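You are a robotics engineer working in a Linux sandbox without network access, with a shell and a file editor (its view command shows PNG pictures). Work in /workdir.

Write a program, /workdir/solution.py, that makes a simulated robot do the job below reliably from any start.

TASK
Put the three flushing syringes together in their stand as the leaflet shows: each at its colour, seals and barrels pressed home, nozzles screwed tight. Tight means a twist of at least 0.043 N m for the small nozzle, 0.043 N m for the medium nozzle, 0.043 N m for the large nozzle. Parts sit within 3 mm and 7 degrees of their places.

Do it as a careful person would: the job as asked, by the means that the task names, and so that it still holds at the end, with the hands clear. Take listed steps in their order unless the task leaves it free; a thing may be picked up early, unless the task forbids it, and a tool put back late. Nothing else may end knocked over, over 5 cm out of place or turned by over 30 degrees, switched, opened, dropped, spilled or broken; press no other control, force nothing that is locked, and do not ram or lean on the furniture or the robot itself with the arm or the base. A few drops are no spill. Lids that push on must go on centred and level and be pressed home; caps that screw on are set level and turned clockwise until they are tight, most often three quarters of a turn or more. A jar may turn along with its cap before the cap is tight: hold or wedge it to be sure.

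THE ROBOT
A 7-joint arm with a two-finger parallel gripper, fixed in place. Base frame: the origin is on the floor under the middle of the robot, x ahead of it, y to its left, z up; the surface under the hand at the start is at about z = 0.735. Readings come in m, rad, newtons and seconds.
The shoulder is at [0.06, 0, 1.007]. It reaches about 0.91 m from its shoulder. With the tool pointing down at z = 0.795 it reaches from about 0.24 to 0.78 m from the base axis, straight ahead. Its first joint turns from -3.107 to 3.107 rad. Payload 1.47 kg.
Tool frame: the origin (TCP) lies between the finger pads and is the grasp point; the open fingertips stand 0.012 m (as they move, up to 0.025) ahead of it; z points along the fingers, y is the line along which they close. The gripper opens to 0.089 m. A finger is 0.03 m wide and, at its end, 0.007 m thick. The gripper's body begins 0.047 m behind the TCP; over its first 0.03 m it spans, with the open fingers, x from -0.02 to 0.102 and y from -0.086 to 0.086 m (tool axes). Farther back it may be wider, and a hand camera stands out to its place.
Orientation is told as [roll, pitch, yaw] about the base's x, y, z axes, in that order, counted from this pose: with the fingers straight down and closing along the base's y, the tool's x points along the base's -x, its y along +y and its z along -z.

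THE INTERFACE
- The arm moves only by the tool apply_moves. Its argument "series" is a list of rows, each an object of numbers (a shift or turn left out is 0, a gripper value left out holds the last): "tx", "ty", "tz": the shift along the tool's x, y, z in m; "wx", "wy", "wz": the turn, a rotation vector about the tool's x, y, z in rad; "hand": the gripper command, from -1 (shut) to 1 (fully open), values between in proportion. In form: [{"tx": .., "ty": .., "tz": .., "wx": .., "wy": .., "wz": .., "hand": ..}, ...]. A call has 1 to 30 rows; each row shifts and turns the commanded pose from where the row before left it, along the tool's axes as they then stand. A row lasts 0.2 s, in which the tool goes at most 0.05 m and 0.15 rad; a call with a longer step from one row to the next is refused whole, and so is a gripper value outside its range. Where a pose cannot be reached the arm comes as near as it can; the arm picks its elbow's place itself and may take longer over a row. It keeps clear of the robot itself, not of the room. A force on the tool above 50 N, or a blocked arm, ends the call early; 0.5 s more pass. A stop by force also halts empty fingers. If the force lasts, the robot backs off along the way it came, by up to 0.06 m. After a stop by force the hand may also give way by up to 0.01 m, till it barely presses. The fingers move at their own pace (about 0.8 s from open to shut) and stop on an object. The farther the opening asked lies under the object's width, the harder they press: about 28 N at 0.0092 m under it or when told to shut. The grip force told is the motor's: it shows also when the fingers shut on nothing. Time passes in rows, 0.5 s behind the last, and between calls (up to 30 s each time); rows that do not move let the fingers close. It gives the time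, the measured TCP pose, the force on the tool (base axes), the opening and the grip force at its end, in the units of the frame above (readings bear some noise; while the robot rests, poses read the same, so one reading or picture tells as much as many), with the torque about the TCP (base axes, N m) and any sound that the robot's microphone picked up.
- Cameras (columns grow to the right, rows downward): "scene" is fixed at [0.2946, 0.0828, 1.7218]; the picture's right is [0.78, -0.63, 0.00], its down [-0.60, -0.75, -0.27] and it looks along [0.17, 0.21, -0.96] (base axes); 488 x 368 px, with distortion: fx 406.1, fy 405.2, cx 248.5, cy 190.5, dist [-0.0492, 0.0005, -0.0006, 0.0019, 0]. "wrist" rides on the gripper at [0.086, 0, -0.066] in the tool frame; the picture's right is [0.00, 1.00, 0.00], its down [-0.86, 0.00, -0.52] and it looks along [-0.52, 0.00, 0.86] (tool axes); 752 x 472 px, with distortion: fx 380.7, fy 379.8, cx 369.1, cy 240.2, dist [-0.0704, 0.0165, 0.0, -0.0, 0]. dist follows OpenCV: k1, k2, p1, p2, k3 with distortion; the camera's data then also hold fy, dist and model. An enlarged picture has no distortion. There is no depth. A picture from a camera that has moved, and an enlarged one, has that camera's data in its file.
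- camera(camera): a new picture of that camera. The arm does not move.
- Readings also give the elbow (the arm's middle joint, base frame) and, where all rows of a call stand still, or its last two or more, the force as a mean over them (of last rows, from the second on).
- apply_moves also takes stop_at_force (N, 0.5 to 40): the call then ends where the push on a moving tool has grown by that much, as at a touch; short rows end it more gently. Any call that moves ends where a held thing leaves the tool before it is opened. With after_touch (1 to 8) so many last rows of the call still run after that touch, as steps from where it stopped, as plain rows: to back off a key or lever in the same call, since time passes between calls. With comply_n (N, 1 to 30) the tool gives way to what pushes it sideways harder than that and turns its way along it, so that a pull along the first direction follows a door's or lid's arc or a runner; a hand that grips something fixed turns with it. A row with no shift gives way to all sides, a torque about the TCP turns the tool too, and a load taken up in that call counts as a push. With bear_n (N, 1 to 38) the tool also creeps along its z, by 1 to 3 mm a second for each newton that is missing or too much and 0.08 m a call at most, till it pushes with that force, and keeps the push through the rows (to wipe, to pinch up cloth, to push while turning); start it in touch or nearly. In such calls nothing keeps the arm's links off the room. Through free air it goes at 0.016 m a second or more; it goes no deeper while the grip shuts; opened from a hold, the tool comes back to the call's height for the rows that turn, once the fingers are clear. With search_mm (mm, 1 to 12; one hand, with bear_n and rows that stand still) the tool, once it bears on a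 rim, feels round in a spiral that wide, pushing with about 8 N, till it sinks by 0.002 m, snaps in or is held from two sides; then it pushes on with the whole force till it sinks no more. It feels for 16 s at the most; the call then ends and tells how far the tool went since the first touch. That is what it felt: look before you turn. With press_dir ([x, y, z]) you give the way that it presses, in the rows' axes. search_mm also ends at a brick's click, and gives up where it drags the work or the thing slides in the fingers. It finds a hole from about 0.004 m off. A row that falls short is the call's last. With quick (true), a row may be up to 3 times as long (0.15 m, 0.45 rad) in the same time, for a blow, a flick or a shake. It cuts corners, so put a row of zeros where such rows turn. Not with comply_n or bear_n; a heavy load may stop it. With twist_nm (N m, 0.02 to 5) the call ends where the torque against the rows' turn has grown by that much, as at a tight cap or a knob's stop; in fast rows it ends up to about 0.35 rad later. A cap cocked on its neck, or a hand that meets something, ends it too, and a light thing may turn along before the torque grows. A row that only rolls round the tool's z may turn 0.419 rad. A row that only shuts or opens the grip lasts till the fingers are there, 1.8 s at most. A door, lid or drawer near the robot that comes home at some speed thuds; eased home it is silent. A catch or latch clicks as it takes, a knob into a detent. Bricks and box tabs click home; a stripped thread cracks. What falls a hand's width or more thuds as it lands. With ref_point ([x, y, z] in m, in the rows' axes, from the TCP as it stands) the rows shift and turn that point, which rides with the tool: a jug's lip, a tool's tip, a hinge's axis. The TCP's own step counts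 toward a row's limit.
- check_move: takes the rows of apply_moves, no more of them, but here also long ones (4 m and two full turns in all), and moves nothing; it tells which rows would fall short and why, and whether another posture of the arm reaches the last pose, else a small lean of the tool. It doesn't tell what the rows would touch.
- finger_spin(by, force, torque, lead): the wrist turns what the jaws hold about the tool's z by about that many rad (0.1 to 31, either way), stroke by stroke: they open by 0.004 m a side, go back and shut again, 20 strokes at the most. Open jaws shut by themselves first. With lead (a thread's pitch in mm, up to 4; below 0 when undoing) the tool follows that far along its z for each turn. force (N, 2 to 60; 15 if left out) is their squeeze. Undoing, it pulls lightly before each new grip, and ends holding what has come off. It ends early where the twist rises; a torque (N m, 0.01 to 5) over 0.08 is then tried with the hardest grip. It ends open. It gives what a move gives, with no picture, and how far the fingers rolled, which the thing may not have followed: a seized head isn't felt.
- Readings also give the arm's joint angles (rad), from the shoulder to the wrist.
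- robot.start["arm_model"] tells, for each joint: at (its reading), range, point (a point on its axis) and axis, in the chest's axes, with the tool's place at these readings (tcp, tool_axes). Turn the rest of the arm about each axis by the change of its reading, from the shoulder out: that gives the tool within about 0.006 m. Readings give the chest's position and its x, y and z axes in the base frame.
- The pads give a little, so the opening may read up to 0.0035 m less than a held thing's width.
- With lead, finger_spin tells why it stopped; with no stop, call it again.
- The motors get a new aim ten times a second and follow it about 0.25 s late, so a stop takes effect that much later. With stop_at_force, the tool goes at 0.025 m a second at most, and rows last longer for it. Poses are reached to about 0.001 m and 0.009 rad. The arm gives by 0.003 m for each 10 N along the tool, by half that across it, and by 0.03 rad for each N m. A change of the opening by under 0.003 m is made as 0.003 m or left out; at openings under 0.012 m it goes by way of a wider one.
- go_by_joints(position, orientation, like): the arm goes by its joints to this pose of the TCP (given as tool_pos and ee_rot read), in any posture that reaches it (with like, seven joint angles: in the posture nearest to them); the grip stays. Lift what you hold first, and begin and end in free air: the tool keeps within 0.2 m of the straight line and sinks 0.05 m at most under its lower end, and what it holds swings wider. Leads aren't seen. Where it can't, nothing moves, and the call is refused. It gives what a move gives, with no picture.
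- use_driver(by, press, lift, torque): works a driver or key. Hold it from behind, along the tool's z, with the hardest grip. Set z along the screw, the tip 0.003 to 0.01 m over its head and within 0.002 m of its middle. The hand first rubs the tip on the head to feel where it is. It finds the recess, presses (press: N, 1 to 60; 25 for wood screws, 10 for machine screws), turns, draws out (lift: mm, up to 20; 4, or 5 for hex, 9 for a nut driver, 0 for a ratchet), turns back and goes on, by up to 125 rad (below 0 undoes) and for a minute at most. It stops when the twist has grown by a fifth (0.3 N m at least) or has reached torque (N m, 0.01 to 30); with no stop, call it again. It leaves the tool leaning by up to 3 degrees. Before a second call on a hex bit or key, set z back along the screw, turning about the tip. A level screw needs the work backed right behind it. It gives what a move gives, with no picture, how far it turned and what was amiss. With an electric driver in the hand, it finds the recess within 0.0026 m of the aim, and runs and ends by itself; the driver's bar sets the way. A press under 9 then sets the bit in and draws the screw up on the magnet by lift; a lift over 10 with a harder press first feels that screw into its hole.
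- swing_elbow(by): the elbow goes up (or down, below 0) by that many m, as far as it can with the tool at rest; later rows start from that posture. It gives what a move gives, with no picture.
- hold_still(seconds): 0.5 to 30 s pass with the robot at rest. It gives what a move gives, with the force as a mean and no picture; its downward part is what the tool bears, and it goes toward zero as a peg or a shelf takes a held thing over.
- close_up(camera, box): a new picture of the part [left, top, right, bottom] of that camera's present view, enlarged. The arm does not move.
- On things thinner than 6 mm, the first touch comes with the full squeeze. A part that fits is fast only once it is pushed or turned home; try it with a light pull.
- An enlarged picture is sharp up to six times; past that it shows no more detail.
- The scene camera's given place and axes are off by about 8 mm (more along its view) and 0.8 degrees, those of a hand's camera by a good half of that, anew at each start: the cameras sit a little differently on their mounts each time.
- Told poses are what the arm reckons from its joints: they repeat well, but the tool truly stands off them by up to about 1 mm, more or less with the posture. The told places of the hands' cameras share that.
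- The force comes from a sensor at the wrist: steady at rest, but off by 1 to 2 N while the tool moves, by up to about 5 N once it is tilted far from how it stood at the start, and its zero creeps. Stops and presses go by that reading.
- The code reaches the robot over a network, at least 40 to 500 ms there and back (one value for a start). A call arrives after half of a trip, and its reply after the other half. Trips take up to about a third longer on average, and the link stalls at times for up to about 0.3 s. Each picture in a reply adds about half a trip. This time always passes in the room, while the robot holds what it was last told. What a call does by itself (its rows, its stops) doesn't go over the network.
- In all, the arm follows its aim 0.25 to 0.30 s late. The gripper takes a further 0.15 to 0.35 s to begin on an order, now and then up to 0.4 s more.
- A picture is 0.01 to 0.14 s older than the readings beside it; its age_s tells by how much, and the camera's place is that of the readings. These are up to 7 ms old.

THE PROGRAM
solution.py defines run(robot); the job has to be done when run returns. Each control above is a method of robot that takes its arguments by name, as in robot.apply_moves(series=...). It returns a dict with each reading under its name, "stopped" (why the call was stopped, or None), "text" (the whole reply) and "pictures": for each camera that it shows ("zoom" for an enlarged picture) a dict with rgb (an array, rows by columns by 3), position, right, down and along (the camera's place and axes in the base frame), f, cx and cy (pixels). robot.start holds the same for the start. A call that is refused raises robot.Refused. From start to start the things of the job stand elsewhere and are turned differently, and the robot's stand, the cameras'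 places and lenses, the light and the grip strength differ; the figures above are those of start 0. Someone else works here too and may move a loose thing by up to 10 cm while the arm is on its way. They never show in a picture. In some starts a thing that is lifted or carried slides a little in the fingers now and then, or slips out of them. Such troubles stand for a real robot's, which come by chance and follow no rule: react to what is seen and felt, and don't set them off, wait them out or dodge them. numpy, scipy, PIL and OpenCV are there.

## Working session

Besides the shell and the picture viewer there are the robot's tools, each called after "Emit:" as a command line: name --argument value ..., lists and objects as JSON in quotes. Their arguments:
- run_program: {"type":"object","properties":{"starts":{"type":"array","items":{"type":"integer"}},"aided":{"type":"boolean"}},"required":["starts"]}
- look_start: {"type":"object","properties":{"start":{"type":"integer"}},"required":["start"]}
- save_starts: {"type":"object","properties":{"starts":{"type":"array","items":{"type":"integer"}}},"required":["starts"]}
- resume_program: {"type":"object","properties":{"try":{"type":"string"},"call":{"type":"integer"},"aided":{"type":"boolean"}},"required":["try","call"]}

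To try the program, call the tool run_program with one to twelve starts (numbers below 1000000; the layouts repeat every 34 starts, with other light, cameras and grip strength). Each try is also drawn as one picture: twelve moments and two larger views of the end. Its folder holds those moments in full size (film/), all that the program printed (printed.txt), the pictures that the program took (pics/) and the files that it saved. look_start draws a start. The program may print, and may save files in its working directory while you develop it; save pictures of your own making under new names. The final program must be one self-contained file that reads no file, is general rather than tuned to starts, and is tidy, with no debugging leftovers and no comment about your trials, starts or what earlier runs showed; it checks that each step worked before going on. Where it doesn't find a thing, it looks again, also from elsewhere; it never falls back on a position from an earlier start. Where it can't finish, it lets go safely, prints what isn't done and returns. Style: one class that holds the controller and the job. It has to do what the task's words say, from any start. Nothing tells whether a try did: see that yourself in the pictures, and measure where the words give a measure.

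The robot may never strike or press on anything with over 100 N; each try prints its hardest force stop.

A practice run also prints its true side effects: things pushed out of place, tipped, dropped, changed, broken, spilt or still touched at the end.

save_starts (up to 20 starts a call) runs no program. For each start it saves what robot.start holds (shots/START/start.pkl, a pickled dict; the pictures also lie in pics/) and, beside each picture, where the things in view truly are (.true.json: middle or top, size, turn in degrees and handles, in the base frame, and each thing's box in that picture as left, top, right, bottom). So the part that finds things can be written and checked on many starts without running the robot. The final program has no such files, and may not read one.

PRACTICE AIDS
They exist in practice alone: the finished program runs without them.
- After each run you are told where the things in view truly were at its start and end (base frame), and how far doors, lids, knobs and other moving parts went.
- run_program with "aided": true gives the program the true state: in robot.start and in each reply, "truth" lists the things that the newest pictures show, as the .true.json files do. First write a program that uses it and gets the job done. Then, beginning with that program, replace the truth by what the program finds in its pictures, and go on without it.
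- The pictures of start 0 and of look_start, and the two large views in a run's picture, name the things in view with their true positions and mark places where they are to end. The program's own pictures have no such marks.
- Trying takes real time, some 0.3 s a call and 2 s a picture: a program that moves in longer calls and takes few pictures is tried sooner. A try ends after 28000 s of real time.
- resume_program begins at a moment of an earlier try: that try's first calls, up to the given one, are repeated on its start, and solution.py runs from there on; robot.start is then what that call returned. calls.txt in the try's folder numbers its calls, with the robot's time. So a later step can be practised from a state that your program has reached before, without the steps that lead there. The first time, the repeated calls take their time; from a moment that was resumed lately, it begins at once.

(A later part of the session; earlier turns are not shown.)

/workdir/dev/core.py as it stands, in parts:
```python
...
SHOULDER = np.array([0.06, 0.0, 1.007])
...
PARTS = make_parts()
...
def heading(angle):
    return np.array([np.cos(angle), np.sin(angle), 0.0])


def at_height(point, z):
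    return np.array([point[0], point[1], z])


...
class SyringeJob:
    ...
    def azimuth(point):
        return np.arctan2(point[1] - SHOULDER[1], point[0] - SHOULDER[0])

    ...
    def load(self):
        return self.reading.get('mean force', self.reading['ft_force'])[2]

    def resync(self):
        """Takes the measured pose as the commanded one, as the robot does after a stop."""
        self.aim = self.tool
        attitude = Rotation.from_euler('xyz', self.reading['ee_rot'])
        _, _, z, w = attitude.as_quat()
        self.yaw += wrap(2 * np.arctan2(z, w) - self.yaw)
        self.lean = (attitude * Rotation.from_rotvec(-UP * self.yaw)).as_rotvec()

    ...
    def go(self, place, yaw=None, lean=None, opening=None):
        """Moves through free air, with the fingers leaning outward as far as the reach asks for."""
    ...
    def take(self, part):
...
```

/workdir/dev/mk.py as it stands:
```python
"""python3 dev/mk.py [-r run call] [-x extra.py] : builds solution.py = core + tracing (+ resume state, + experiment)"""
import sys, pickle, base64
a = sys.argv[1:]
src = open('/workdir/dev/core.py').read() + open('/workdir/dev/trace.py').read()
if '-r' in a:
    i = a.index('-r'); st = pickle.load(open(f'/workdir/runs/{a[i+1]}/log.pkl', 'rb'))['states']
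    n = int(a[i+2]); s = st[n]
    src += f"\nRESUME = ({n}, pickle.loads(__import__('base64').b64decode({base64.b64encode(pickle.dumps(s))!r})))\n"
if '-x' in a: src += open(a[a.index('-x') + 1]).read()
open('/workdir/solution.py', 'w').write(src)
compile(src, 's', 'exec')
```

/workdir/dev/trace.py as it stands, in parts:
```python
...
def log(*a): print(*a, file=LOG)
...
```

View /workdir/runs/020_start4/film.png

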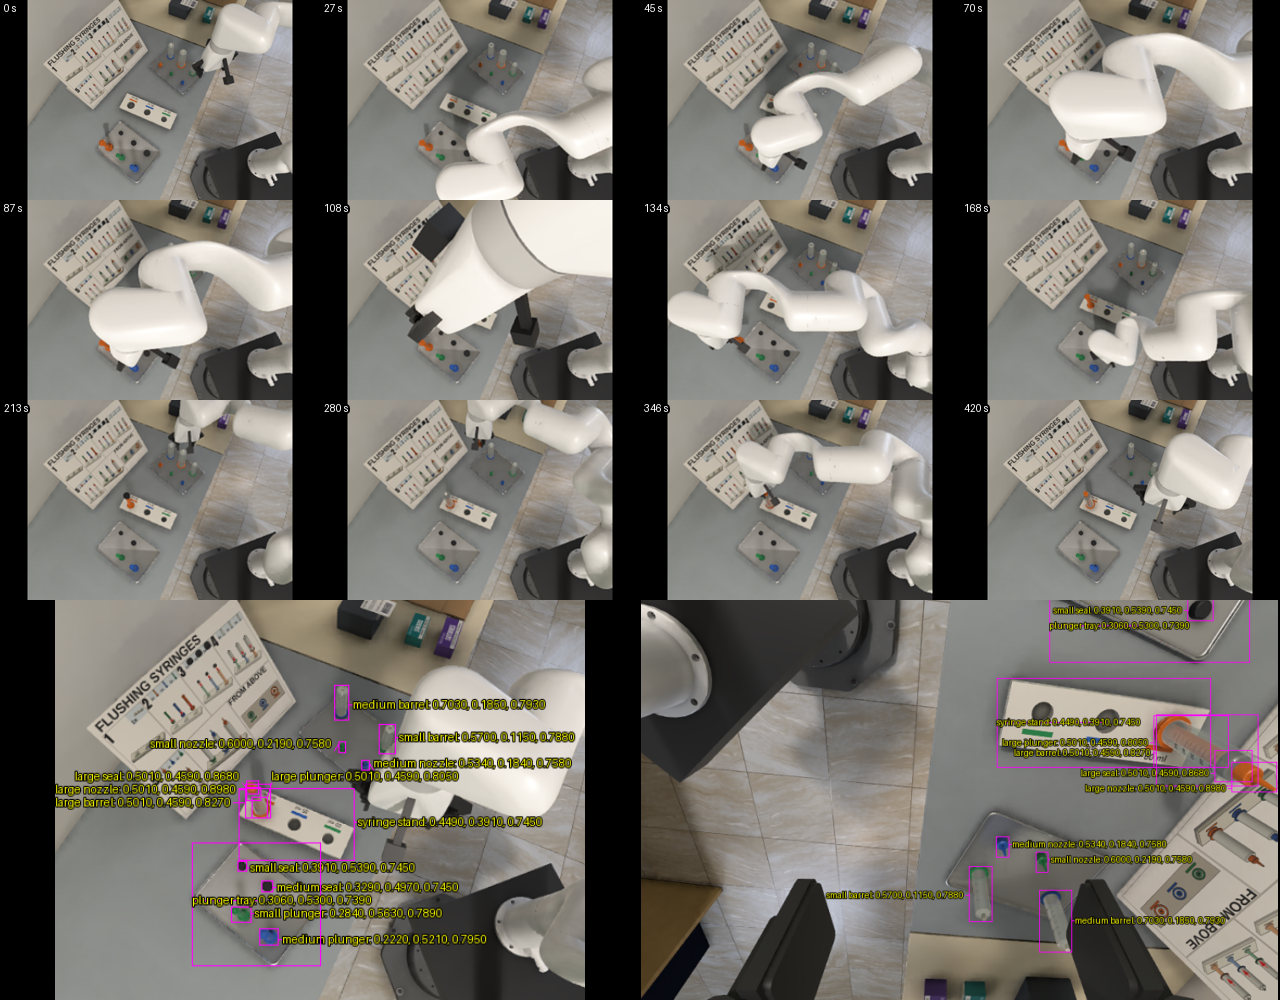

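```bash
cd /workdir && ls runs/020_start4/pics | head -40; ls runs/020_start4/film; sed -n 10,36p runs/020_start4/calls.txt; python3 - <<'EOF'
import pickle
for i in (0,1,2,3,4):
    s=pickle.load(open(f'/workdir/shots/{i}/start.pkl','rb'))
    print(i, s['tool_pos'], s['ee_rot'], s['joint angles'], s['elbow'], s['chest position'])
print(s['arm_model'])
EOF
```

```text
000_scene.json
000_scene.png
000_wrist.json
000_wrist.png
002_wrist.json
002_wrist.png
005_wrist.json
005_wrist.png
007_wrist.json
007_wrist.png
010_wrist.json
010_wrist.png
012_wrist.json
012_wrist.png
015_wrist.json
015_wrist.png
017_wrist.json
017_wrist.png
020_wrist.json
020_wrist.png
022_wrist.json
022_wrist.png
025_wrist.json
025_wrist.png
026_scene.json
026_scene.png
028_wrist.json
028_wrist.png
029_zoom.json
029_zoom.png
032_wrist.json
032_wrist.png
034_zoom.json
034_zoom.png
038_wrist.json
038_wrist.png
043_wrist.json
043_wrist.png
047_wrist.json
047_wrist.png
00_0s.png
01_27s.png
02_45s.png
03_70s.png
04_87s.png
05_108s.png
06_134s.png
07_168s.png
08_213s.png
09_280s.png
10_346s.png
11_420s.png
10 18.1 s camera
11 20.8 s apply_moves
12 21.0 s camera
13 23.6 s apply_moves
14 23.9 s camera
15 27.3 s apply_moves
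16 27.5 s camera
17 31.6 s apply_moves
18 31.9 s camera
19 33.8 s hold_still
20 34.0 s camera
21 34.4 s camera
22 35.6 s apply_moves
23 35.9 s camera
24 37.2 s close_up
25 38.2 s apply_moves
26 39.2 s apply_moves
27 39.4 s camera
28 40.8 s close_up
29 42.1 s apply_moves
30 43.1 s apply_moves
31 44.1 s apply_moves
32 44.4 s camera
33 45.5 s apply_moves
34 47.0 s apply_moves
35 48.6 s apply_moves
36 48.8 s camera
0 [0.195, 0.4223, 1.0797] [0.0, 0.0, 0.002] [1.237, -0.12, 0.023, 1.85, 0.002, 1.412, -1.883] [0.0639, 0.016, 1.3039] [0.0002, -0.0, 1.0069]
1 [0.3882, 0.0403, 1.0613] [0.0, 0.0, 0.0] [1.398, -0.916, -0.808, 2.194, -0.613, 1.66, -2.372] [0.061, -0.2138, 1.2141] [-0.0002, -0.0, 1.007]
2 [0.3209, 0.3088, 1.0444] [-0.002, 0.002, -0.002] [0.841, -0.251, 0.023, 2.08, 0.007, 1.316, -2.278] [0.044, -0.0161, 1.3042] [0.0002, 0.0001, 1.0071]
3 [0.128, 0.3771, 1.0289] [0.003, 0.0, 0.001] [1.393, -0.325, -0.002, 2.192, 0.0, 1.272, -1.751] [0.0519, -0.043, 1.301] [0.0, -0.0001, 1.007]
4 [0.445, 0.1255, 0.9825] [0.0, 0.002, -0.002] [1.646, -0.616, -1.112, 2.197, -0.565, 1.297, -2.351] [0.1181, -0.146, 1.2601] [0.0001, -0.0001, 1.0071]
{'at': [1.64497, -0.61558, -1.11195, 2.19754, -0.56618, 1.29678, -2.35009], 'range': [[-3.05433, 3.05433], [-2.02458, 2.05949], [-3.05433, 3.05433], [-0.05236, 3.15905], [-3.05433, 3.05433], [-1.65806, 3.10669], [-3.05433, 3.05433]], 'point': [[0.06, 0.0, 0.0], [0.06, 0.0, 0.0], [0.0725, -0.1687, 0.2392], [0.1181, -0.1463, 0.2526], [0.3922, 0.0711, 0.2225], [0.3922, 0.0711, 0.2225], [0.4455, 0.1251, 0.1254]], 'axis': [[0.0, 0.0, 1.0], [-0.9972, -0.0742, 0.0], [0.0428, -0.5759, 0.8164], [-0.496, 0.6971, 0.5177], [0.6774, 0.6837, -0.2717], [-0.71, 0.7042, 0.0017], [-0.002, 0.0004, -1.0]], 'slides': [False, False, False, False, False, False, False],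 'tcp': [0.4452, 0.1252, -0.0244], 'tool_axes': [[-1.0, 0.0019, 0.002], [0.0019, 1.0, 0.0004], [-0.002, 0.0004, -1.0]]}
```

```bash
cd /workdir && cat > dev/x3.py <<'EOF'
def main(s):
    r = s.robot
    log(s.reading['joint angles'], s.reading['elbow'], s.reading['tool_pos'])
    try: s.take(PARTS['plunger', 'small'])
    except Setback as e: log(e)
    log(s.reading['text'])
    log(r.check_move(series=[{'tx': -0.03, 'ty': 0.03}])['text'])
    place = np.array([0.3, 0.35, 1.05]); az = s.azimuth(place)
    x = r.go_by_joints(position=place.tolist(), orientation=[0, 0, az - 0.5], like=[az, -0.1, 0, 1.9, 0, 1.35, -np.pi + 0.5]); log(x['text'])
    s.reading = x; s.resync()
    for a in (0, 1.5, -0.4, 1.0):
        s.go(at_height(SHOULDER + 0.6 * heading(a), 1.0), a - 0.5); log(a, s.reading['joint angles'], s.reading['elbow'], s.reading['tool_pos'], s.aim)
EOF
python3 dev/mk.py -r 020_start4 16 -x dev/x3.py; for i in 1 2 3 4; do python3 - <<EOF
import pickle
for i in range($i*5-5,$i*5):
    s=pickle.load(open(f'/workdir/shots/{i}/start.pkl','rb'))
    print(i, s['tool_pos'], s['joint angles'], s['elbow'], [round(x,2) for x in s['pictures']['scene']['position']])
EOF
done
```

```text
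0 [0.195, 0.4223, 1.0797] [1.237, -0.12, 0.023, 1.85, 0.002, 1.412, -1.883] [0.0639, 0.016, 1.3039] [np.float64(0.29), np.float64(0.08), np.float64(1.72)]
1 [0.3882, 0.0403, 1.0613] [1.398, -0.916, -0.808, 2.194, -0.613, 1.66, -2.372] [0.061, -0.2138, 1.2141] [np.float64(0.3), np.float64(-0.18), np.float64(2.03)]
2 [0.3209, 0.3088, 1.0444] [0.841, -0.251, 0.023, 2.08, 0.007, 1.316, -2.278] [0.044, -0.0161, 1.3042] [np.float64(0.25), np.float64(0.23), np.float64(1.67)]
3 [0.128, 0.3771, 1.0289] [1.393, -0.325, -0.002, 2.192, 0.0, 1.272, -1.751] [0.0519, -0.043, 1.301] [np.float64(0.32), np.float64(-0.17), np.float64(2.05)]
4 [0.445, 0.1255, 0.9825] [1.646, -0.616, -1.112, 2.197, -0.565, 1.297, -2.351] [0.1181, -0.146, 1.2601] [np.float64(0.13), np.float64(0.42), np.float64(1.64)]
5 [0.4567, 0.0755, 0.9854] [1.604, -0.733, -1.133, 2.185, -0.667, 1.374, -2.393] [0.113, -0.1779, 1.24] [np.float64(0.3), np.float64(0.28), np.float64(1.76)]
6 [0.1866, 0.3074, 1.0657] [1.176, -0.497, 0.003, 2.225, 0.002, 1.414, -1.963] [0.0241, -0.087, 1.2899] [np.float64(0.33), np.float64(0.15), np.float64(1.72)]
7 [0.4181, -0.0201, 1.0145] [1.318, -0.935, -0.96, 2.241, -0.723, 1.564, -2.52] [0.0471, -0.2219, 1.205] [np.float64(0.38), np.float64(-0.06), np.float64(1.7)]
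8 [0.4152, -0.0285, 1.0865] [-1.379, -0.791, 0.845, 2.058, 0.565, 1.66, 2.487] [0.063, 0.188, 1.2381] [np.float64(0.13), np.float64(0.2), np.float64(1.7)]
9 [0.4567, 0.1707, 1.0664] [1.709, -0.419, -1.075, 1.916, -0.37, 1.443, -2.421] [0.1191, -0.0891, 1.285] [np.float64(-0.28), np.float64(0.4), np.float64(1.33)]
10 [0.3732, 0.1382, 0.9915] [1.267, -0.62, -0.702, 2.388, -0.403, 1.272, -2.349] [0.051, -0.141, 1.2691] [np.float64(0.22), np.float64(0.22), np.float64(1.72)]
11 [0.3759, 0.3787, 1.0862] [0.859, 0.054, 0.019, 1.635, -0.003, 1.454, -2.269] [0.1042, 0.052, 1.297] [np.float64(0.63), np.float64(-0.29), np.float64(1.32)]
12 [0.3828, 0.1503, 1.0579] [1.306, -0.567, -0.663, 2.173, -0.34, 1.44, -2.374] [0.059, -0.127, 1.276] [np.float64(0.33), np.float64(-0.06), np.float64(2.06)]
13 [0.2387, 0.297, 1.0107] [1.025, -0.445, 0.003, 2.342, 0.002, 1.244, -2.115] [0.019, -0.0668, 1.2941] [np.float64(0.36), np.float64(-0.16), np.float64(1.61)]
14 [0.3623, 0.3379, 1.0122] [0.838, -0.079, 0.002, 1.998, 0.0, 1.222, -2.3] [0.079, 0.022, 1.303] [np.float64(0.34), np.float64(-0.03), np.float64(2.05)]
15 [0.4113, 0.2126, 1.0731] [1.028, -0.257, -0.422, 1.979, -0.105, 1.398, -2.505] [0.0641, -0.035, 1.3031] [np.float64(0.21), np.float64(0.05), np.float64(1.72)]
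16 [0.1236, 0.4057, 0.9787] [1.405, -0.201, 0.009, 2.222, 0.002, 1.122, -1.728] [0.058, -0.0072, 1.305] [np.float64(0.27), np.float64(0.13), np.float64(1.71)]
17 [0.4029, 0.0609, 1.037] [1.438, -0.857, -0.874, 2.222, -0.618, 1.559, -2.358] [0.074, -0.2029, 1.2241] [np.float64(0.21), np.float64(0.21), np.float64(1.77)]
18 [0.233, 0.4019, 1.0414] [1.145, -0.141, 0.017, 1.979, 0.002, 1.302, -1.979] [0.0639, 0.0101, 1.3039] [np.float64(0.45), np.float64(0.14), np.float64(1.7)]
19 [0.3955, 0.1359, 1.0862] [1.297, -0.543, -0.677, 2.07, -0.332, 1.517, -2.429] [0.0599, -0.121, 1.279] [np.float64(0.26), np.float64(0.24), np.float64(1.73)]
```

Emit:
resume_program --try "020_start4" --call 16 --aided true

```text
start 4: the program ran to its end; ended at 53 s after 7 calls; force stops 0; side effects: none; picture: runs/021_start4/film.png
truly, at the start (base frame, m): syringe stand middle [0.449, 0.391, 0.745], turned 47.0 degrees; small plunger middle [0.284, 0.563, 0.789], turned -56.0 degrees; medium plunger middle [0.222, 0.521, 0.795], turned -56.0 degrees; large plunger middle [0.346, 0.605, 0.801], turned -56.0 degrees; small seal middle [0.391, 0.539, 0.745], turned -56.0 degrees; small barrel middle [0.57, 0.115, 0.788], turned -62.0 degrees; small nozzle middle [0.6, 0.219, 0.758], turned -62.0 degrees; medium seal middle [0.329, 0.497, 0.745], turned -56.0 degrees; medium barrel middle [0.703, 0.185, 0.793], turned -62.0 degrees; medium nozzle middle [0.534, 0.184, 0.758], turned -62.0 degrees; large seal middle [0.267, 0.455, 0.745], turned -56.0 degrees; large barrel middle [0.637, 0.15, 0.8], turned -62.0 degrees; large nozzle middle [0.667, 0.254, 0.758], turned -62.0 degrees; barrel tray middle [0.619, 0.184, 0.739], turned -62.0 degrees
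truly, at the end (base frame, m): syringe stand middle [0.449, 0.391, 0.745], turned 47.0 degrees; small plunger middle [0.284, 0.563, 0.789], turned -56.0 degrees; medium plunger middle [0.222, 0.521, 0.795], turned -56.0 degrees; large plunger middle [0.346, 0.605, 0.801], turned -56.0 degrees; small seal middle [0.391, 0.539, 0.745], turned -56.0 degrees; small barrel middle [0.57, 0.115, 0.788], turned -62.0 degrees; small nozzle middle [0.6, 0.219, 0.758], turned -62.0 degrees; medium seal middle [0.329, 0.497, 0.745], turned -56.0 degrees; medium barrel middle [0.703, 0.185, 0.793], turned -62.0 degrees; large seal middle [0.267, 0.455, 0.745], turned -56.0 degrees; large barrel middle [0.637, 0.15, 0.8], turned -62.0 degrees; large nozzle middle [0.667, 0.254, 0.758], turned -62.0 degrees; plunger tray middle [0.306, 0.53, 0.739], turned -56.0 degrees; leaflet middle [0.742, 0.514, 0.868], turned -57.0 degrees
truly, parts that move: brown carton left bottom flap turns from 90 (shut) to 0 (open) degrees: 0 at the start, 0 to 0 on the way, 0 at the end
```

```bash
cd /workdir && cut -c1-600 runs/021_start4/trace.txt
```

```text
[3.058, -0.276, -1.543, 1.929, -0.293, 1.232, -2.412] [0.1422, 0.0461, 1.289] [0.1467, 0.4707, 0.9999]
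== #16 t28 locate small plunger
      #17 t31  5 [270.1 488.  947.4] [0.073, -0.066, 0.725] F [0.1, 0.3, 0.0] Tz 0.01 gap 0.0355  stopped in row 5: the arm was blocked; the commanded pose is now the measur
the arm was stopped: stopped in row 5: the arm was blocked; the commanded pose is now the measured one
clock: 30.6
tool_pos: [0.2701, 0.488, 0.9474]
ee_rot: [0.073, -0.066, 0.725]
ft_force: [0.1, 0.3, 0.0]
ft_torque: [-0.05, 0.01, 0.01]
finger_gap: 0.0355
grasp_force: 0.0
joint angles: [3.077, -0.799, -1.592, 1.873, -0.84, 1.25, -2.152]
elbow: [0.2739, 0.039, 1.2109]
joints allow a turn about the tool's z of: [0.0, 0.0]
chest position: [0.0001, -0.0001, 1.0071]
chest axes: [[1.0, 0.0, 0.0], [0.0, 1.0, 0.0], [0.0, 0.0, 1.0]]
stops so far: 1
stopped in row 5: the arm was blocked; the commanded pose is now the measured one
would fall short: row 1 (row 1: joint 1 at its end (1 is at the shoulder); short by 0.042 m and 0.0 rad; another posture of the arm reaches the last pose)
clock: 34.2
tool_pos: [0.2997, 0.3504, 1.0499]
ee_rot: [-0.002, 0.0, 0.466]
ft_force: [0.1, -0.2, 0.0]
ft_torque: [0.03, 0.0, 0.01]
finger_gap: 0.0352
grasp_force: 0.0
joint angles: [0.944, -0.185, 0.024, 2.002, 0.002, 1.326, -2.641]
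elbow: [0.0579, -0.0009, 1.3052]
chest position: [0.0001, -0.0001, 1.0071]
chest axes: [[1.0, 0.0, 0.0], [0.0, 1.0, 0.0], [0.0, 0.0, 1.0]]
stops so far: 1
0 [0.34, 0.489, -0.469, 1.342, 0.218, 1.367, -2.772] [0.2359, 0.0371, 1.244] [0.6606, 0.0, 0.9995] [0.66 0.   1.  ]
1.5 [1.299, 0.449, 0.274, 1.361, -0.124, 1.347, -2.567] [0.0928, 0.1701, 1.2489] [0.1015, 0.597, 1.0019] [0.1 0.6 1. ]
-0.4 [0.11, 0.552, -0.73, 1.332, 0.367, 1.396, -2.854] [0.25, -0.014, 1.2359] [0.6145, -0.234, 0.9996] [ 0.61 -0.23  1.  ]
1.0 [1.052, 0.438, -0.066, 1.36, 0.024, 1.347, -2.658] [0.1479, 0.1479, 1.25] [0.3821, 0.5038, 1.0013] [0.38 0.5  1.  ]
END t 53.1 cpu 0.18916500699999994
```

```bash
cd /workdir && grep -v '^      #' runs/020_start2/trace.txt | sed -n '17,200p' | sed 's/array//g' | cut -c1-190 | grep -v '^  hold' | grep -v '^==.*\(seat\|press\)'
```

```text
== #16 t26 locate small plunger
  located [309.73 578.04 788.95] 0.7388 (([310., 578., 789.]), 0, -47.0, '') hold [ 0.   0.  92.3] [-0.  0. -1.] rel yaw -0.50
  in hand [-0.88  0.   93.8 ] tilt -0.7 q 0.45 gap 0.0148 truth-belief (([-0.51, -0.29, -0.16]), 1, '')
  in hand [-0.51  0.   92.91] tilt -0.8 q 0.44 gap 0.0148 truth-belief (([-1.55,  0.52, -0.31]), 1, '')
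  target (([577.38, 381.66, 743.  ]), ([0., 0., 0.])) (([578., 383., 825.]), 1, -77.0, '')
  seated 0.008685308895972632 (([579., 382., 793.]), 1, -77.0, '')
== #44 t57 locate medium plunger
  located [255.21 526.91 794.45] 0.7388 (([256., 527., 795.]), 0, -47.0, '') hold [  0.    0.  103.3] [-0.  0. -1.] rel yaw -0.50
  in hand [ -0.76   0.   103.77] tilt -0.7 q 0.49 gap 0.0196 truth-belief (([-0.08, -0.36, -0.57]), 1, '')
  in hand [ -0.26  -0.   103.26] tilt -1.0 q 0.48 gap 0.0196 truth-belief (([-0.69, -0.  , -0.06]), 0, '')
  target (([493.79, 366.19, 743.  ]), ([0., 0., 0.])) (([494., 366., 830.]), 0, -76.0, '')
  seated -0.20970798113428835 (([495., 367., 799.]), 0, -76.0, '')
== #75 t88 locate large plunger
  located [364.55 629.72 801.1 ] 0.7388 (([365., 630., 801.]), 0, -47.0, '') hold [  0.    0.  116.6] [-0.  0. -1.] rel yaw -0.50
  in hand [ -2.16  -0.   121.68] tilt -3.9 q 0.41 gap 0.0239 truth-belief (([-0.82, -0.6 , -1.15]), 0, '')
  in hand [ -0.95   0.   120.67] tilt -3.0 q 0.24 gap 0.0239 truth-belief (([-0.62, -0.97, -0.41]), 0, '')
  target (([410.04, 350.99, 743.  ]), ([0., 0., 0.])) (([410., 350., 837.]), 0, -66.0, '')
  seated 0.014047124600069516 (([411., 351., 806.]), 1, -66.0, '')
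== #109 t120 locate small seal
  located [419.12 571.88 745.25] 0.7388 (([420., 572., 745.]), 0, -47.0, '') hold [ 0.   0.  27.5] [-0.  0. -1.] rel yaw -0.50
  in hand [ 1.49  0.   27.22] tilt 0.1 q 0.51 gap 0.0176 truth-belief (([-0.38, -0.38,  0.65]), 0, '')
  in hand [ 1.64 -0.   26.09] tilt 0.2 q 0.36 gap 0.0176 truth-belief (([-0.02, -1.03,  0.19]), 0, '')
  target (([576.72, 381.83, 743.  ]), ([-0.75,  0.08,  0.  ])) (([578., 382., 793.]), 0, -77.0, '')
  seated -0.17239867045068524 (([578., 382., 845.]), 0, -68.0, '')
== #157 t164 locate medium seal
  located [364.28 520.57 745.25] 0.7388 (([365., 520., 745.]), 0, -47.0, '') hold [ 0.   0.  27.5] [-0.  0. -1.] rel yaw -0.50
  in hand [ 0.44 -0.   26.51] tilt 0.2 q 0.55 gap 0.0216 truth-belief (([-0.5 , -0.26, -0.25]), 0, '')
  in hand [ 1.41 -0.   25.68] tilt -0.3 q 0.53 gap 0.0216 truth-belief (([-0.41, -0.58, -0.83]), 0, '')
  target (([493.4 , 366.44, 743.  ]), ([-0.63,  0.03,  0.  ])) (([494., 367., 799.]), 0, -77.0, '')
  seated -0.0697770624615568 (([494., 366., 856.]), 0, -66.0, '')
== #197 t201 locate large seal
  located [309.91 468.94 745.25] 0.7388 (([310., 469., 745.]), 0, -47.0, '') hold [ 0.   0.  27.5] [-0.  0. -1.] rel yaw -0.50
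  in hand [ 0.62  0.   26.64] tilt 0.5 q 0.59 gap 0.026 truth-belief (([-0.17, -0.48, -0.62]), 0, '')
  in hand [ 1.06 -0.   25.94] tilt 0.4 q 0.49 gap 0.026 truth-belief (([-0.72, -0.28,  0.04]), 0, '')
  target (([409.87, 350.15, 743.  ]), ([-0.01, -0.87,  0.  ])) (([411., 350., 805.]), 0, -66.0, '')
  seated 0.034648664922656836 (([410., 349., 870.]), 0, -75.0, '')
== #249 t247 locate small barrel
  located [650.87 164.31 783.65] 0.735 (([650., 164., 788.]), 0, -50.0, '') hold [ 0.   0.  83.3] [-0.  0. -1.] rel yaw -0.50
  in hand [-0.59 -0.   83.32] tilt 0.7 q 0.45 gap 0.0237 truth-belief (([-0.48, -0.52, -3.5 ]), 0, '')
  in hand [-0.19 -0.   83.45] tilt 0.9 q 0.43 gap 0.0237 truth-belief (([ 1.24, -0.6 , -4.3 ]), 0, '')
  target (([576.74, 382.05, 743.  ]), ([-0.43,  0.07,  0.  ])) (([578., 383., 793.]), 0, -77.0, '')
  in hand [ 0.81  0.   80.47] tilt 0.1 q 0.50 gap 0.0237 truth-belief (([ 0.86, -0.24, -4.4 ]), 0, '')
  target (([576.47, 381.81, 743.  ]), ([-0.49,  0.08,  0.  ])) (([578., 383., 793.]), 0, -77.0, '')
  in hand [-0.47 -0.   83.48] tilt 1.1 q 0.45 gap 0.0237 truth-belief (([ 0.61, -0.31, -4.52]), 0, '')
  target (([576.64, 381.75, 743.  ]), ([-0.56, -0.03,  0.  ])) (([578., 382., 793.]), 0, -77.0, '')
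  in hand [-0.11 -0.   81.99] tilt 0.7 q 0.46 gap 0.0237 truth-belief (([ 0.27, -0.56, -4.53]), 0, '')
  target (([576.66, 381.86, 743.  ]), ([-0.49, -0.03,  0.  ])) (([578., 382., 793.]), 0, -77.0, '')
  in hand [-0.48 -0.   83.48] tilt 0.9 q 0.43 gap 0.0237 truth-belief (([ 0.33, -0.74, -4.26]), 0, '')
  target (([576.78, 381.81, 743.  ]), ([-0.47,  0.02,  0.  ])) (([578., 382., 793.]), 0, -77.0, '')
  seated 1.1709428704744438 (([577., 381., 821.]), 0, -29.0, '')
== #358 t340 locate medium barrel
  located [764.64 259.58 792.95] 0.7388 (([766., 259., 793.]), 0, -50.0, '') hold [16.07  0.   92.61] [-0.21  0.   -0.98] rel yaw -0.50
  in hand [12.56 -0.   97.42] tilt -10.5 q 0.45 gap 0.0284 truth-belief (([-2.18, -0.66,  0.5 ]), 0, '')
  in hand [14.34  0.   94.64] tilt -11.6 q 0.48 gap 0.0284 truth-belief (([-0.62, -0.34,  0.95]), 0, '')
  target (([493.58, 366.53, 743.  ]), ([-0.53,  0.17,  0.  ])) (([495., 367., 799.]), 0, -76.0, '')
  seated 0.011111860356814718 (([495., 366., 822.]), 0, -30.0, '')
== #397 t383 locate large barrel
  located [707.2  212.06 799.6 ] 0.7388 (([708., 212., 800.]), 0, -50.0, '') hold [  0.    0.  107.6] [-0.  0. -1.] rel yaw -0.50
  in hand [ -0.83   0.   109.49] tilt 0.5 q 0.68 gap 0.0332 truth-belief (([-1.34, -0.56, -0.3 ]), 0, '')
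  in hand [ -0.81   0.   109.57] tilt 0.8 q 0.65 gap 0.0332 truth-belief (([-0.11, -0.51, -0.49]), 0, '')
  target (([410.14, 350.84, 743.  ]), ([ 0.01, -0.42,  0.  ])) (([411., 351., 805.]), 0, -66.0, '')
  seated -0.14524333588675914 (([411., 351., 828.]), 0, -24.0, '')
== #440 t429 locate small nozzle
  located [657.64 272.49 757.8 ] 0.7388 (([659., 272., 758.]), 0, -50.0, '') hold [ 0.   0.  28.5] [-0.  0. -1.] rel yaw -5.70
  in hand [-2.73  0.   31.64] tilt 0.2 q 0.13 gap 0.016 truth-belief (([ 0.35, -1.06, -0.12]), 0, '')
  in hand [-0.74 -0.   29.39] tilt -1.7 q 0.12 gap 0.016 truth-belief (([-0.64, -0.19, -0.17]), 0, '')
  target (([577.05, 381.53, 743.  ]), ([ 0.04, -0.13,  0.  ])) (([578., 382., 793.]), 0, -77.0, '')
  seated -0.44905006160651795 (([578., 381., 879.]), 0, -101.0, '')
== #472 t471 screw small nozzle
  screwed [(([579., 383., 793.]), 0, -98.0, ''), (([579., 383., 844.]), 0, -88.0, ''), (([579., 383., 815.]), 0, -53.0, ''), (([579., 382., 874.]), 0, -118.0, '')]
== #542 t551 locate medium nozzle
  located [599.3  224.01 757.8 ] 0.7388 (([601., 224., 758.]), 0, -50.0, '') hold [ 0.   0.  28.5] [-0.  0. -1.] rel yaw -0.50
  in hand [-0.16 -0.   28.81] tilt -0.2 q 0.18 gap 0.0176 truth-belief (([-0.89, -0.32, -0.5 ]), 0, '')
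  in hand [-0.2   0.   29.15] tilt -0.8 q 0.11 gap 0.0176 truth-belief (([-0.64, -1.07,  0.18]), 0, '')
  target (([494.15, 366.36, 743.  ]), ([ 0.08, -0.05,  0.  ])) (([495., 367., 799.]), 0, -76.0, '')
  seated -0.11672250727451372 (([496., 366., 890.]), 0, -33.0, '')
== #571 t577 screw medium nozzle
  screwed [(([495., 367., 799.]), 0, -78.0, ''), (([495., 367., 855.]), 0, -68.0, ''), (([495., 367., 820.]), 0, -32.0, ''), (([495., 367., 885.]), 0, -25.0, '')]
== #621 t641 locate large nozzle
  located [715.45 319.81 757.8 ] 0.7388 (([716., 320., 758.]), 0, -50.0, '') hold [ 1.37  0.   30.  ] [-0.1   0.   -0.99] rel yaw -0.90
  in hand [ 1.57  0.   30.43] tilt -5.9 q 0.18 gap 0.0192 truth-belief (([-1.03, -0.59,  0.18]), 0, '')
  in hand [-0.31 -0.   32.46] tilt -4.1 q 0.20 gap 0.0192 truth-belief (([ 0.18, -0.73,  0.43]), 0, '')
  target (([410.03, 350.86, 743.  ]), ([-0.2 , -0.36,  0.  ])) (([411., 351., 805.]), 0, -66.0, '')
  seated 0.6367551125621429 (([411., 351., 903.]), 0, -9.0, '')
== #654 t672 screw large nozzle
  screwed [(([411., 352., 805.]), 0, -65.0, ''), (([411., 352., 868.]), 0, -74.0, ''), (([411., 352., 827.]), 0, -22.0, ''), (([411., 352., 898.]), 0, -3.0, '')]
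END t 743.0 cpu 25.362185666
```

```bash
cd /workdir && for r in 1 2 3 4; do echo "--- $r"; grep -E 'twist_nm|screwed|seated|snap|SETB' runs/020_start$r/trace.txt | sed 's/array//g' | grep -vE "twist_nm.*gap [0-9.]+  $" | cut -c1-215; done
```

```text
--- 1
SETBACK the fingers did not close on the small plunger 29 None
SETBACK the fingers did not close on the small plunger 47 None
  seated -0.48299050583289205 (([471., 260., 799.]), 0, -61.0, '')
SETBACK the fingers did not close on the large plunger 93 None
SETBACK the fingers did not close on the large plunger 110 None
  seated -0.531290928808964 (([470., 260., 856.]), 0, -136.0, '')
      #152 t202  1 [470.7 261.  885.4] [0.007, -0.009, 0.068] F [-0.8, -0.7, 17.9] Tz 0.01 gap 0.0 snap 
  seated -0.09129953031587063 (([471., 261., 822.]), 0, -18.0, '')
      #198 t259  1 [470.1 260.1 898.2] [0.014, -0.016, 0.058] F [0.0, 0.4, 22.6] Tz 0.02 gap 0.0 snap 
  seated -0.06378709094950752 (([471., 260., 890.]), 0, -14.0, '')
      #267 t355 {'twist_nm': 0.05} 30 [472.3 260.8 894.9] [0.0, 0.007, -2.751] F [-0.1, -0.3, 1.1] Tz 0.0 gap 0.0172  stopped in row 19: the torque grew by the amount asked; the commanded pose 
      #277 t367 {'twist_nm': 0.065} 25 [472.  260.1 896.3] [0.009, -0.005, -0.014] F [-0.1, 0.2, 0.3] Tz 0.01 gap 0.0177  stopped in row 3: the torque grew by the amount asked; the commanded pose i
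  screwed [(([471., 260., 799.]), 0, -62.0, ''), (([471., 260., 855.]), 0, -137.0, ''), (([471., 260., 820.]), 0, -18.0, ''), (([471., 260., 885.]), 0, -10.0, '')]
--- 2
  seated 0.008685308895972632 (([579., 382., 793.]), 1, -77.0, '')
  seated -0.20970798113428835 (([495., 367., 799.]), 0, -76.0, '')
  seated 0.014047124600069516 (([411., 351., 806.]), 1, -66.0, '')
  seated -0.17239867045068524 (([578., 382., 845.]), 0, -68.0, '')
      #155 t161  1 [579.3 381.1 873.4] [0.004, -0.007, 0.14] F [-0.8, -0.8, 13.1] Tz 0.01 gap 0.0 snap 
  seated -0.0697770624615568 (([494., 366., 856.]), 0, -66.0, '')
      #195 t199  1 [494.3 366.8 884.7] [0.007, -0.017, 0.197] F [-1.3, -1.4, 20.2] Tz -0.01 gap 0.0 snap 
  seated 0.034648664922656836 (([410., 349., 870.]), 0, -75.0, '')
      #247 t245  1 [410.8 351.6 898.1] [0.009, -0.005, 0.087] F [-2.0, -1.6, 22.5] Tz 0.01 gap 0.0 snap 
  seated 1.1709428704744438 (([577., 381., 821.]), 0, -29.0, '')
      #356 t338  1 [578.  381.  886.4] [0.004, -0.015, 0.134] F [0.3, 0.0, 11.7] Tz 0.01 gap 0.0 snap 
  seated 0.011111860356814718 (([495., 366., 822.]), 0, -30.0, '')
      #395 t381  1 [495.3 366.2 897.4] [0.012, -0.016, 0.201] F [-0.3, -0.1, 18.6] Tz 0.01 gap 0.0 snap 
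  seated -0.14524333588675914 (([411., 351., 828.]), 0, -24.0, '')
      #438 t427  1 [412.3 351.9 911.3] [0.004, -0.012, 0.285] F [-0.4, -1.4, 16.5] Tz 0.01 gap 0.0 snap 
  seated -0.44905006160651795 (([578., 381., 879.]), 0, -101.0, '')
      #519 t527 {'twist_nm': 0.05} 30 [578.  381.  883.6] [0.003, 0.016, -2.669] F [-0.2, -0.4, 0.4] Tz 0.0 gap 0.0155  stopped in row 19: the torque grew by the amount asked; the commanded pose 
      #538 t548 {'twist_nm': 0.065} 25 [576.8 381.2 884.7] [0.014, -0.016, -0.333] F [-0.2, -0.1, 0.5] Tz 0.01 gap 0.016  stopped in row 14: the torque grew by the amount asked; the commanded pose 
  screwed [(([579., 383., 793.]), 0, -98.0, ''), (([579., 383., 844.]), 0, -88.0, ''), (([579., 383., 815.]), 0, -53.0, ''), (([579., 382., 874.]), 0, -118.0, '')]
  seated -0.11672250727451372 (([496., 366., 890.]), 0, -33.0, '')
      #607 t627 {'twist_nm': 0.05} 30 [495.3 365.8 894.3] [0.002, 0.011, -2.538] F [0.1, 0.1, 0.7] Tz 0.02 gap 0.0172  stopped in row 18: the torque grew by the amount asked; the commanded pose 
      #617 t638 {'twist_nm': 0.065} 25 [495.1 365.6 896.1] [0.009, -0.012, 0.145] F [0.1, 0.1, 0.5] Tz 0.01 gap 0.0172  stopped in row 3: the torque grew by the amount asked; the commanded pose i
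  screwed [(([495., 367., 799.]), 0, -78.0, ''), (([495., 367., 855.]), 0, -68.0, ''), (([495., 367., 820.]), 0, -32.0, ''), (([495., 367., 885.]), 0, -25.0, '')]
  seated 0.6367551125621429 (([411., 351., 903.]), 0, -9.0, '')
      #692 t721 {'twist_nm': 0.05} 30 [411.4 350.  907.4] [0.0, 0.012, -2.548] F [-0.1, -0.1, 0.6] Tz 0.0 gap 0.0188  stopped in row 19: the torque grew by the amount asked; the commanded pose 
      #710 t738 {'twist_nm': 0.065} 25 [411.3 351.1 910.1] [0.003, -0.012, 0.238] F [-0.1, -0.4, 0.4] Tz 0.01 gap 0.0192  stopped in row 3: the torque grew by the amount asked; the commanded pose i
  screwed [(([411., 352., 805.]), 0, -65.0, ''), (([411., 352., 868.]), 0, -74.0, ''), (([411., 352., 827.]), 0, -22.0, ''), (([411., 352., 898.]), 0, -3.0, '')]
--- 3
  seated -0.23644063526739867 (([465., 452., 793.]), 1, -77.0, '')
  seated -0.29507945169060523 (([443., 370., 799.]), 0, -85.0, '')
  seated 0.08384266507732718 (([423., 288., 806.]), 0, -82.0, '')
  seated -0.14593290588246766 (([465., 452., 845.]), 0, -66.0, '')
      #160 t145  1 [464.1 453.8 875.3] [0.007, -0.014, 0.34] F [-0.9, -1.1, 17.5] Tz -0.01 gap 0.0 snap 
  seated -0.16337660372309215 (([444., 370., 856.]), 0, -73.0, '')
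      #206 t184  1 [443.1 370.9 886.4] [0.002, -0.009, 0.267] F [-1.6, -1.3, 15.9] Tz -0.01 gap 0.0 snap 
  seated 0.0033294249248833063 (([423., 288., 870.]), 0, -83.0, '')
      #252 t222  1 [422.5 289.  899.7] [0.004, -0.011, 0.166] F [-2.3, -2.5, 23.5] Tz -0.01 gap 0.0 snap 
  seated 6.096979047558758 (([463., 453., 822.]), 0, 0.0, '')
      #301 t265  1 [463.9 453.8 888.2] [0.01, -0.012, 0.335] F [0.0, -0.7, 16.5] Tz 0.0 gap 0.0 snap 
  seated -0.6047580394026655 (([443., 370., 822.]), 0, -13.0, '')
      #343 t307  1 [443.2 372.1 899.3] [0.006, -0.019, 0.267] F [-0.4, -1.0, 19.8] Tz 0.01 gap 0.0 snap 
  seated -0.6496098264855767 (([423., 288., 828.]), 0, -15.0, '')
      #389 t350  1 [422.3 289.7 913. ] [0.002, -0.016, 0.166] F [-0.6, -1.3, 16.0] Tz -0.01 gap 0.0 snap 
  seated -0.7069659488457419 (([465., 453., 878.]), 0, -11.0, '')
      #452 t420 {'twist_nm': 0.05} 30 [464.  452.7 885.6] [-0.007, 0.011, -2.616] F [-0.1, -0.3, 1.2] Tz 0.01 gap 0.016  stopped in row 20: the torque grew by the amount asked; the commanded pose 
      #470 t435 {'twist_nm': 0.065} 25 [463.  453.  887.3] [0.0, -0.014, 0.276] F [-0.1, -0.3, 0.9] Tz -0.01 gap 0.0156  stopped in row 3: the torque grew by the amount asked; the commanded pose i
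  screwed [(([465., 453., 793.]), 0, -88.0, ''), (([465., 453., 844.]), 0, -76.0, ''), (([465., 453., 815.]), 0, -12.0, ''), (([465., 453., 874.]), 0, -13.0, '')]
  seated -0.23622556419505836 (([444., 370., 890.]), 0, -11.0, '')
      #551 t516 {'twist_nm': 0.05} 30 [443.7 370.7 896.8] [-0.002, 0.017, -2.543] F [0.0, -0.5, 0.8] Tz 0.0 gap 0.0172  stopped in row 19: the torque grew by the amount asked; the commanded pose 
      #563 t528 {'twist_nm': 0.065} 25 [442.8 371.7 898.7] [0.0, -0.012, 0.234] F [-0.1, -0.6, 0.9] Tz 0.01 gap 0.0175  stopped in row 3: the torque grew by the amount asked; the commanded pose i
  screwed [(([443., 370., 799.]), 0, -86.0, ''), (([443., 370., 855.]), 0, -73.0, ''), (([443., 370., 820.]), 0, -12.0, ''), (([443., 370., 885.]), 0, -2.0, '')]
  seated -0.028449817189496462 (([423., 288., 903.]), 0, -24.0, '')
      #637 t605 {'twist_nm': 0.05} 30 [422.7 289.3 909.7] [0.0, 0.016, -2.768] F [-0.2, -0.6, 0.4] Tz -0.01 gap 0.0191  stopped in row 19: the torque grew by the amount asked; the commanded pose 
      #651 t617 {'twist_nm': 0.065} 25 [421.9 288.  911.7] [0.008, -0.01, 0.108] F [-0.3, -0.4, 0.7] Tz -0.02 gap 0.0187  stopped in row 3: the torque grew by the amount asked; the commanded pose i
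  screwed [(([422., 288., 805.]), 0, -89.0, ''), (([422., 288., 868.]), 0, -90.0, ''), (([422., 288., 827.]), 0, -22.0, ''), (([422., 288., 898.]), 0, -24.0, '')]
--- 4
SETBACK the arm was stopped: stopped in row 5: the arm was blocked; the commanded pose is now the measured one 17 None
SETBACK the fingers did not close on the small plunger 35 None
SETBACK the fingers did not close on the medium plunger 53 None
SETBACK the fingers did not close on the medium plunger 71 None
SETBACK the fingers did not close on the large plunger 90 None
  seated -0.07192621755680584 (([501., 458., 806.]), 0, -75.0, '')
  seated -0.02225009834642966 (([501., 458., 870.]), 0, -137.0, '')
      #171 t205  1 [502.2 458.2 900.1] [0.007, -0.01, 0.311] F [-1.4, -1.9, 17.9] Tz 0.02 gap 0.0 snap 
  seated -0.33912589646682006 (([502., 459., 828.]), 1, -31.0, '')
      #219 t260  1 [502.  458.5 912.9] [0.01, -0.028, 0.303] F [-0.5, -1.5, 25.5] Tz 0.01 gap 0.0 snap 
  seated 0.22209381324325705 (([502., 459., 903.]), 0, -15.0, '')
      #285 t334 {'twist_nm': 0.05} 20 [501.6 458.2 908.5] [-0.014, 0.014, 2.855] F [0.4, -0.3, 0.9] Tz 0.01 gap 0.0189  stopped in row 17: the torque grew by the amount asked; the commanded pose 
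      #344 t413 {'twist_nm': 0.065} 25 [502.  457.5 909.5] [0.014, 0.0, -0.644] F [0.1, -0.1, 0.6] Tz 0.01 gap 0.0189  stopped in row 25: the torque grew by the amount asked; the commanded pose 
  screwed [(([501., 459., 805.]), 0, -77.0, ''), (([501., 459., 868.]), 0, -139.0, ''), (([501., 459., 827.]), 0, -33.0, ''), (([501., 459., 898.]), 0, -7.0, '')]
```

```bash
cd /workdir && sed -n '/screw large nozzle/,$p' runs/020_start4/trace.txt | sed 's/array//g' | cut -c1-175; echo; sed -n '/screw small nozzle/,/locate medium/p' runs/020_start2/trace.txt | sed 's/array//g' | cut -c1-175; sed -n '/locate small barrel/,/locate medium/p' runs/020_start2/trace.txt | grep '^      #' | cut -c1-150
```

```text
== #253 t294 screw large nozzle
      #266 t310 {'twist_nm': 0.05} 20 [501.4 457.8 908.2] [-0.002, 0.0, 1.793] F [0.6, -0.3, 3.0] Tz 0.02 gap 0.0189  
      #280 t325  1 [501.7 458.2 910.6] [-0.002, -0.008, 0.309] F [-0.2, -1.2, 4.6] Tz 0.01 gap 0.0192  
      #281 t326  1 [502.5 458.6 910.6] [0.0, -0.012, 0.309] F [-0.5, -1.1, 9.6] Tz 0.01 gap 0.0192  
      #282 t327  1 [502.  458.6 910.5] [0.002, -0.012, 0.307] F [0.5, -1.2, 11.2] Tz 0.01 gap 0.0192  
      #283 t328  1 [501.8 458.5 910.5] [0.004, -0.016, 0.307] F [0.7, -1.2, 12.9] Tz 0.02 gap 0.0192  
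      #284 t329  1 [501.6 458.4 910.4] [0.004, -0.018, 0.307] F [0.6, -1.1, 14.2] Tz 0.01 gap 0.0192  
      #285 t334 {'twist_nm': 0.05} 20 [501.6 458.2 908.5] [-0.014, 0.014, 2.855] F [0.4, -0.3, 0.9] Tz 0.01 gap 0.0189  stopped in row 17: the torque grew by the amount asked;
      #292 t343  1 [501.6 458.3 910.2] [0.001, -0.005, 0.305] F [-0.2, -1.0, 5.0] Tz 0.01 gap 0.0192  
      #293 t344  1 [501.8 458.7 910.2] [0.004, -0.012, 0.304] F [-0.3, -1.6, 9.3] Tz 0.0 gap 0.0192  
      #294 t345  1 [502.1 458.6 910.2] [0.005, -0.015, 0.304] F [-0.7, -1.9, 12.6] Tz -0.01 gap 0.0192  
      #295 t346  1 [501.9 458.8 910.1] [0.005, -0.017, 0.304] F [-0.4, -2.3, 13.6] Tz 0.0 gap 0.0192  
      #296 t352 {'twist_nm': 0.065} 25 [501.5 459.4 909.4] [0.017, -0.004, -0.695] F [-0.2, -1.5, 13.6] Tz 0.02 gap 0.0192  
      #305 t361  1 [501.3 458.  909.5] [0.0, -0.004, 0.307] F [0.1, -0.5, 4.0] Tz 0.02 gap 0.0189  
      #306 t362  1 [501.8 458.3 909.3] [0.001, -0.009, 0.305] F [-0.6, -1.0, 8.2] Tz 0.02 gap 0.0189  
      #307 t363  1 [502.1 458.4 909.2] [0.004, -0.012, 0.306] F [-0.4, -1.2, 12.7] Tz 0.02 gap 0.0189  
      #308 t364  1 [501.6 458.1 909.2] [0.005, -0.016, 0.305] F [-0.1, -1.3, 13.3] Tz 0.01 gap 0.0189  
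      #309 t365  1 [501.4 458.1 909.2] [0.005, -0.017, 0.305] F [0.1, -1.1, 14.5] Tz 0.01 gap 0.0189  
      #310 t370 {'twist_nm': 0.065} 25 [501.1 457.5 908.9] [0.019, -0.007, -0.691] F [0.2, -1.0, 13.1] Tz 0.02 gap 0.0189  
      #324 t383  1 [501.3 457.8 909.7] [0.003, -0.002, 0.304] F [-0.5, -1.2, 5.1] Tz 0.01 gap 0.0189  
      #325 t384  1 [502.1 458.2 909.7] [0.005, -0.007, 0.304] F [-1.0, -1.4, 9.8] Tz 0.01 gap 0.0189  
      #326 t385  1 [501.9 458.  909.6] [0.007, -0.009, 0.304] F [-0.6, -1.3, 11.6] Tz 0.02 gap 0.0189  
      #327 t386  1 [501.3 457.8 909.6] [0.007, -0.014, 0.303] F [0.1, -0.6, 13.3] Tz 0.01 gap 0.0189  
      #328 t387  1 [501.  457.8 909.6] [0.007, -0.016, 0.303] F [0.3, -0.4, 14.5] Tz 0.01 gap 0.0189  
      #329 t393 {'twist_nm': 0.065} 25 [500.8 457.6 909.1] [0.016, -0.007, -0.694] F [0.6, -0.2, 13.2] Tz 0.01 gap 0.0189  
      #340 t403  1 [501.8 458.1 910.2] [-0.003, -0.002, 0.305] F [-0.2, -0.9, 4.9] Tz 0.01 gap 0.0189  
      #341 t404  1 [502.  458.5 910. ] [-0.002, -0.009, 0.305] F [-0.1, -1.4, 9.6] Tz 0.01 gap 0.0189  
      #342 t405  1 [502.  458.4 909.9] [0.0, -0.011, 0.305] F [-0.3, -1.2, 11.7] Tz 0.01 gap 0.0189  
      #343 t406  1 [502.1 458.1 909.9] [0.003, -0.014, 0.306] F [-0.3, -1.1, 13.4] Tz 0.01 gap 0.0189  
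      #344 t413 {'twist_nm': 0.065} 25 [502.  457.5 909.5] [0.014, 0.0, -0.644] F [0.1, -0.1, 0.6] Tz 0.01 gap 0.0189  stopped in row 25: the torque grew by the amount asked; 
  screwed [(([501., 459., 805.]), 0, -77.0, ''), (([501., 459., 868.]), 0, -139.0, ''), (([501., 459., 827.]), 0, -33.0, ''), (([501., 459., 898.]), 0, -7.0, '')]
END t 420.2 cpu 22.2595539

== #472 t471 screw small nozzle
      #485 t486 {'twist_nm': 0.05} 20 [578.1 380.5 883.7] [-0.009, 0.002, 1.62] F [0.7, 0.3, 2.7] Tz 0.01 gap 0.016  
      #499 t499  1 [577.5 381.  884.8] [0.002, -0.009, 0.136] F [-0.3, -0.4, 4.6] Tz 0.01 gap 0.016  
      #500 t500  1 [577.8 381.3 884.8] [0.003, -0.01, 0.134] F [-0.7, -0.8, 8.4] Tz 0.01 gap 0.016  
      #501 t501  1 [577.4 381.3 884.6] [0.005, -0.017, 0.134] F [-0.5, -0.7, 13.4] Tz 0.01 gap 0.016  
      #502 t506 {'twist_nm': 0.05} 20 [578.4 380.8 882.3] [-0.016, -0.007, 1.623] F [-0.1, -0.8, 12.3] Tz 0.03 gap 0.016  
      #515 t518  1 [577.6 381.1 884.4] [0.002, -0.007, 0.14] F [-0.3, -0.6, 4.8] Tz 0.0 gap 0.0155  
      #516 t519  1 [578.3 381.8 884.4] [0.003, -0.011, 0.14] F [-0.5, -1.0, 9.7] Tz 0.01 gap 0.0155  
      #517 t520  1 [577.8 381.3 884.4] [0.005, -0.014, 0.14] F [0.0, -0.7, 12.1] Tz 0.0 gap 0.0155  
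      #518 t521  1 [577.4 381.1 884.2] [0.005, -0.016, 0.14] F [0.1, -0.5, 13.6] Tz 0.0 gap 0.0155  
      #519 t527 {'twist_nm': 0.05} 30 [578.  381.  883.6] [0.003, 0.016, -2.669] F [-0.2, -0.4, 0.4] Tz 0.0 gap 0.0155  stopped in row 19: the torque grew by the amount asked;
      #533 t539  1 [578.1 381.2 885. ] [0.001, -0.004, 0.131] F [-0.6, -0.7, 4.8] Tz 0.0 gap 0.016  
      #534 t540  1 [579.  382.  884.9] [0.003, -0.009, 0.131] F [-0.6, -1.0, 9.5] Tz 0.01 gap 0.016  
      #535 t541  1 [578.5 381.3 884.7] [0.007, -0.012, 0.131] F [-0.2, -0.5, 12.1] Tz 0.0 gap 0.016  
      #536 t542  1 [578.5 381.1 884.7] [0.007, -0.014, 0.131] F [0.0, -0.3, 13.1] Tz 0.02 gap 0.016  
      #537 t543  1 [577.3 381.  884.6] [0.009, -0.018, 0.129] F [0.4, -0.4, 14.0] Tz 0.02 gap 0.016  
      #538 t548 {'twist_nm': 0.065} 25 [576.8 381.2 884.7] [0.014, -0.016, -0.333] F [-0.2, -0.1, 0.5] Tz 0.01 gap 0.016  stopped in row 14: the torque grew by the amount aske
  screwed [(([579., 383., 793.]), 0, -98.0, ''), (([579., 383., 844.]), 0, -88.0, ''), (([579., 383., 815.]), 0, -53.0, ''), (([579., 382., 874.]), 0, -118.0, '')]
== #542 t551 locate medium nozzle
      #258 t257 {'stop_at_force': 4} 10 [650.  162.2 818.6] [-0.002, -0.002, -0.23] F [0.5, 0.1, -0.4] Tz 0.01 gap 0.0435  
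      #280 t275 {'stop_at_force': 3.5} 8 [577.9 380.8 926.4] [0.0, -0.007, 0.134] F [0.2, 0.3, -0.4] Tz 0.0 gap 0.0237  stopped in row 8: the force on
      #297 t288 {'stop_at_force': 3.5} 8 [577.1 380.7 927.4] [-0.004, -0.004, 0.135] F [0.3, 0.3, 0.3] Tz 0.0 gap 0.0237  stopped in row 8: the force 
      #314 t300 {'stop_at_force': 3.5} 8 [578.1 379.9 927.2] [0.003, 0.004, 0.143] F [0.5, 0.2, 0.9] Tz 0.01 gap 0.0237  stopped in row 8: the force o
      #324 t308 {'stop_at_force': 3.5} 8 [577.  381.3 927.3] [0.0, -0.009, 0.134] F [0.5, 0.1, 0.5] Tz 0.0 gap 0.0237  stopped in row 8: the force on 
      #336 t318 {'stop_at_force': 3.5} 8 [577.6 380.3 922.8] [0.002, 0.005, 0.134] F [0.1, -0.1, -0.4] Tz 0.0 gap 0.0237  
      #337 t322 {'stop_at_force': 3.5} 20 [578.1 380.6 851.8] [0.004, 0.0, 0.134] F [0.5, 0.0, 1.6] Tz 0.01 gap 0.0237  stopped in row 20: the force o
      #352 t335 {'stop_at_force': 3.5} 7 [577.2 380.8 892.9] [-0.004, -0.003, 0.135] F [0.3, 0.2, 0.9] Tz 0.01 gap 0.0  stopped in row 5: the force on
      #353 t336  1 [577.5 380.9 892.4] [-0.002, -0.007, 0.135] F [0.2, 0.3, 4.5] Tz 0.0 gap 0.0  
      #354 t336  1 [578.  381.4 890.8] [0.0, -0.011, 0.134] F [0.1, -0.1, 7.2] Tz 0.02 gap 0.0  
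      #355 t337  1 [577.9 381.1 889.7] [0.002, -0.014, 0.134] F [0.2, 0.0, 10.5] Tz 0.01 gap 0.0  
      #356 t338  1 [578.  381.  886.4] [0.004, -0.015, 0.134] F [0.3, 0.0, 11.7] Tz 0.01 gap 0.0 snap 
```

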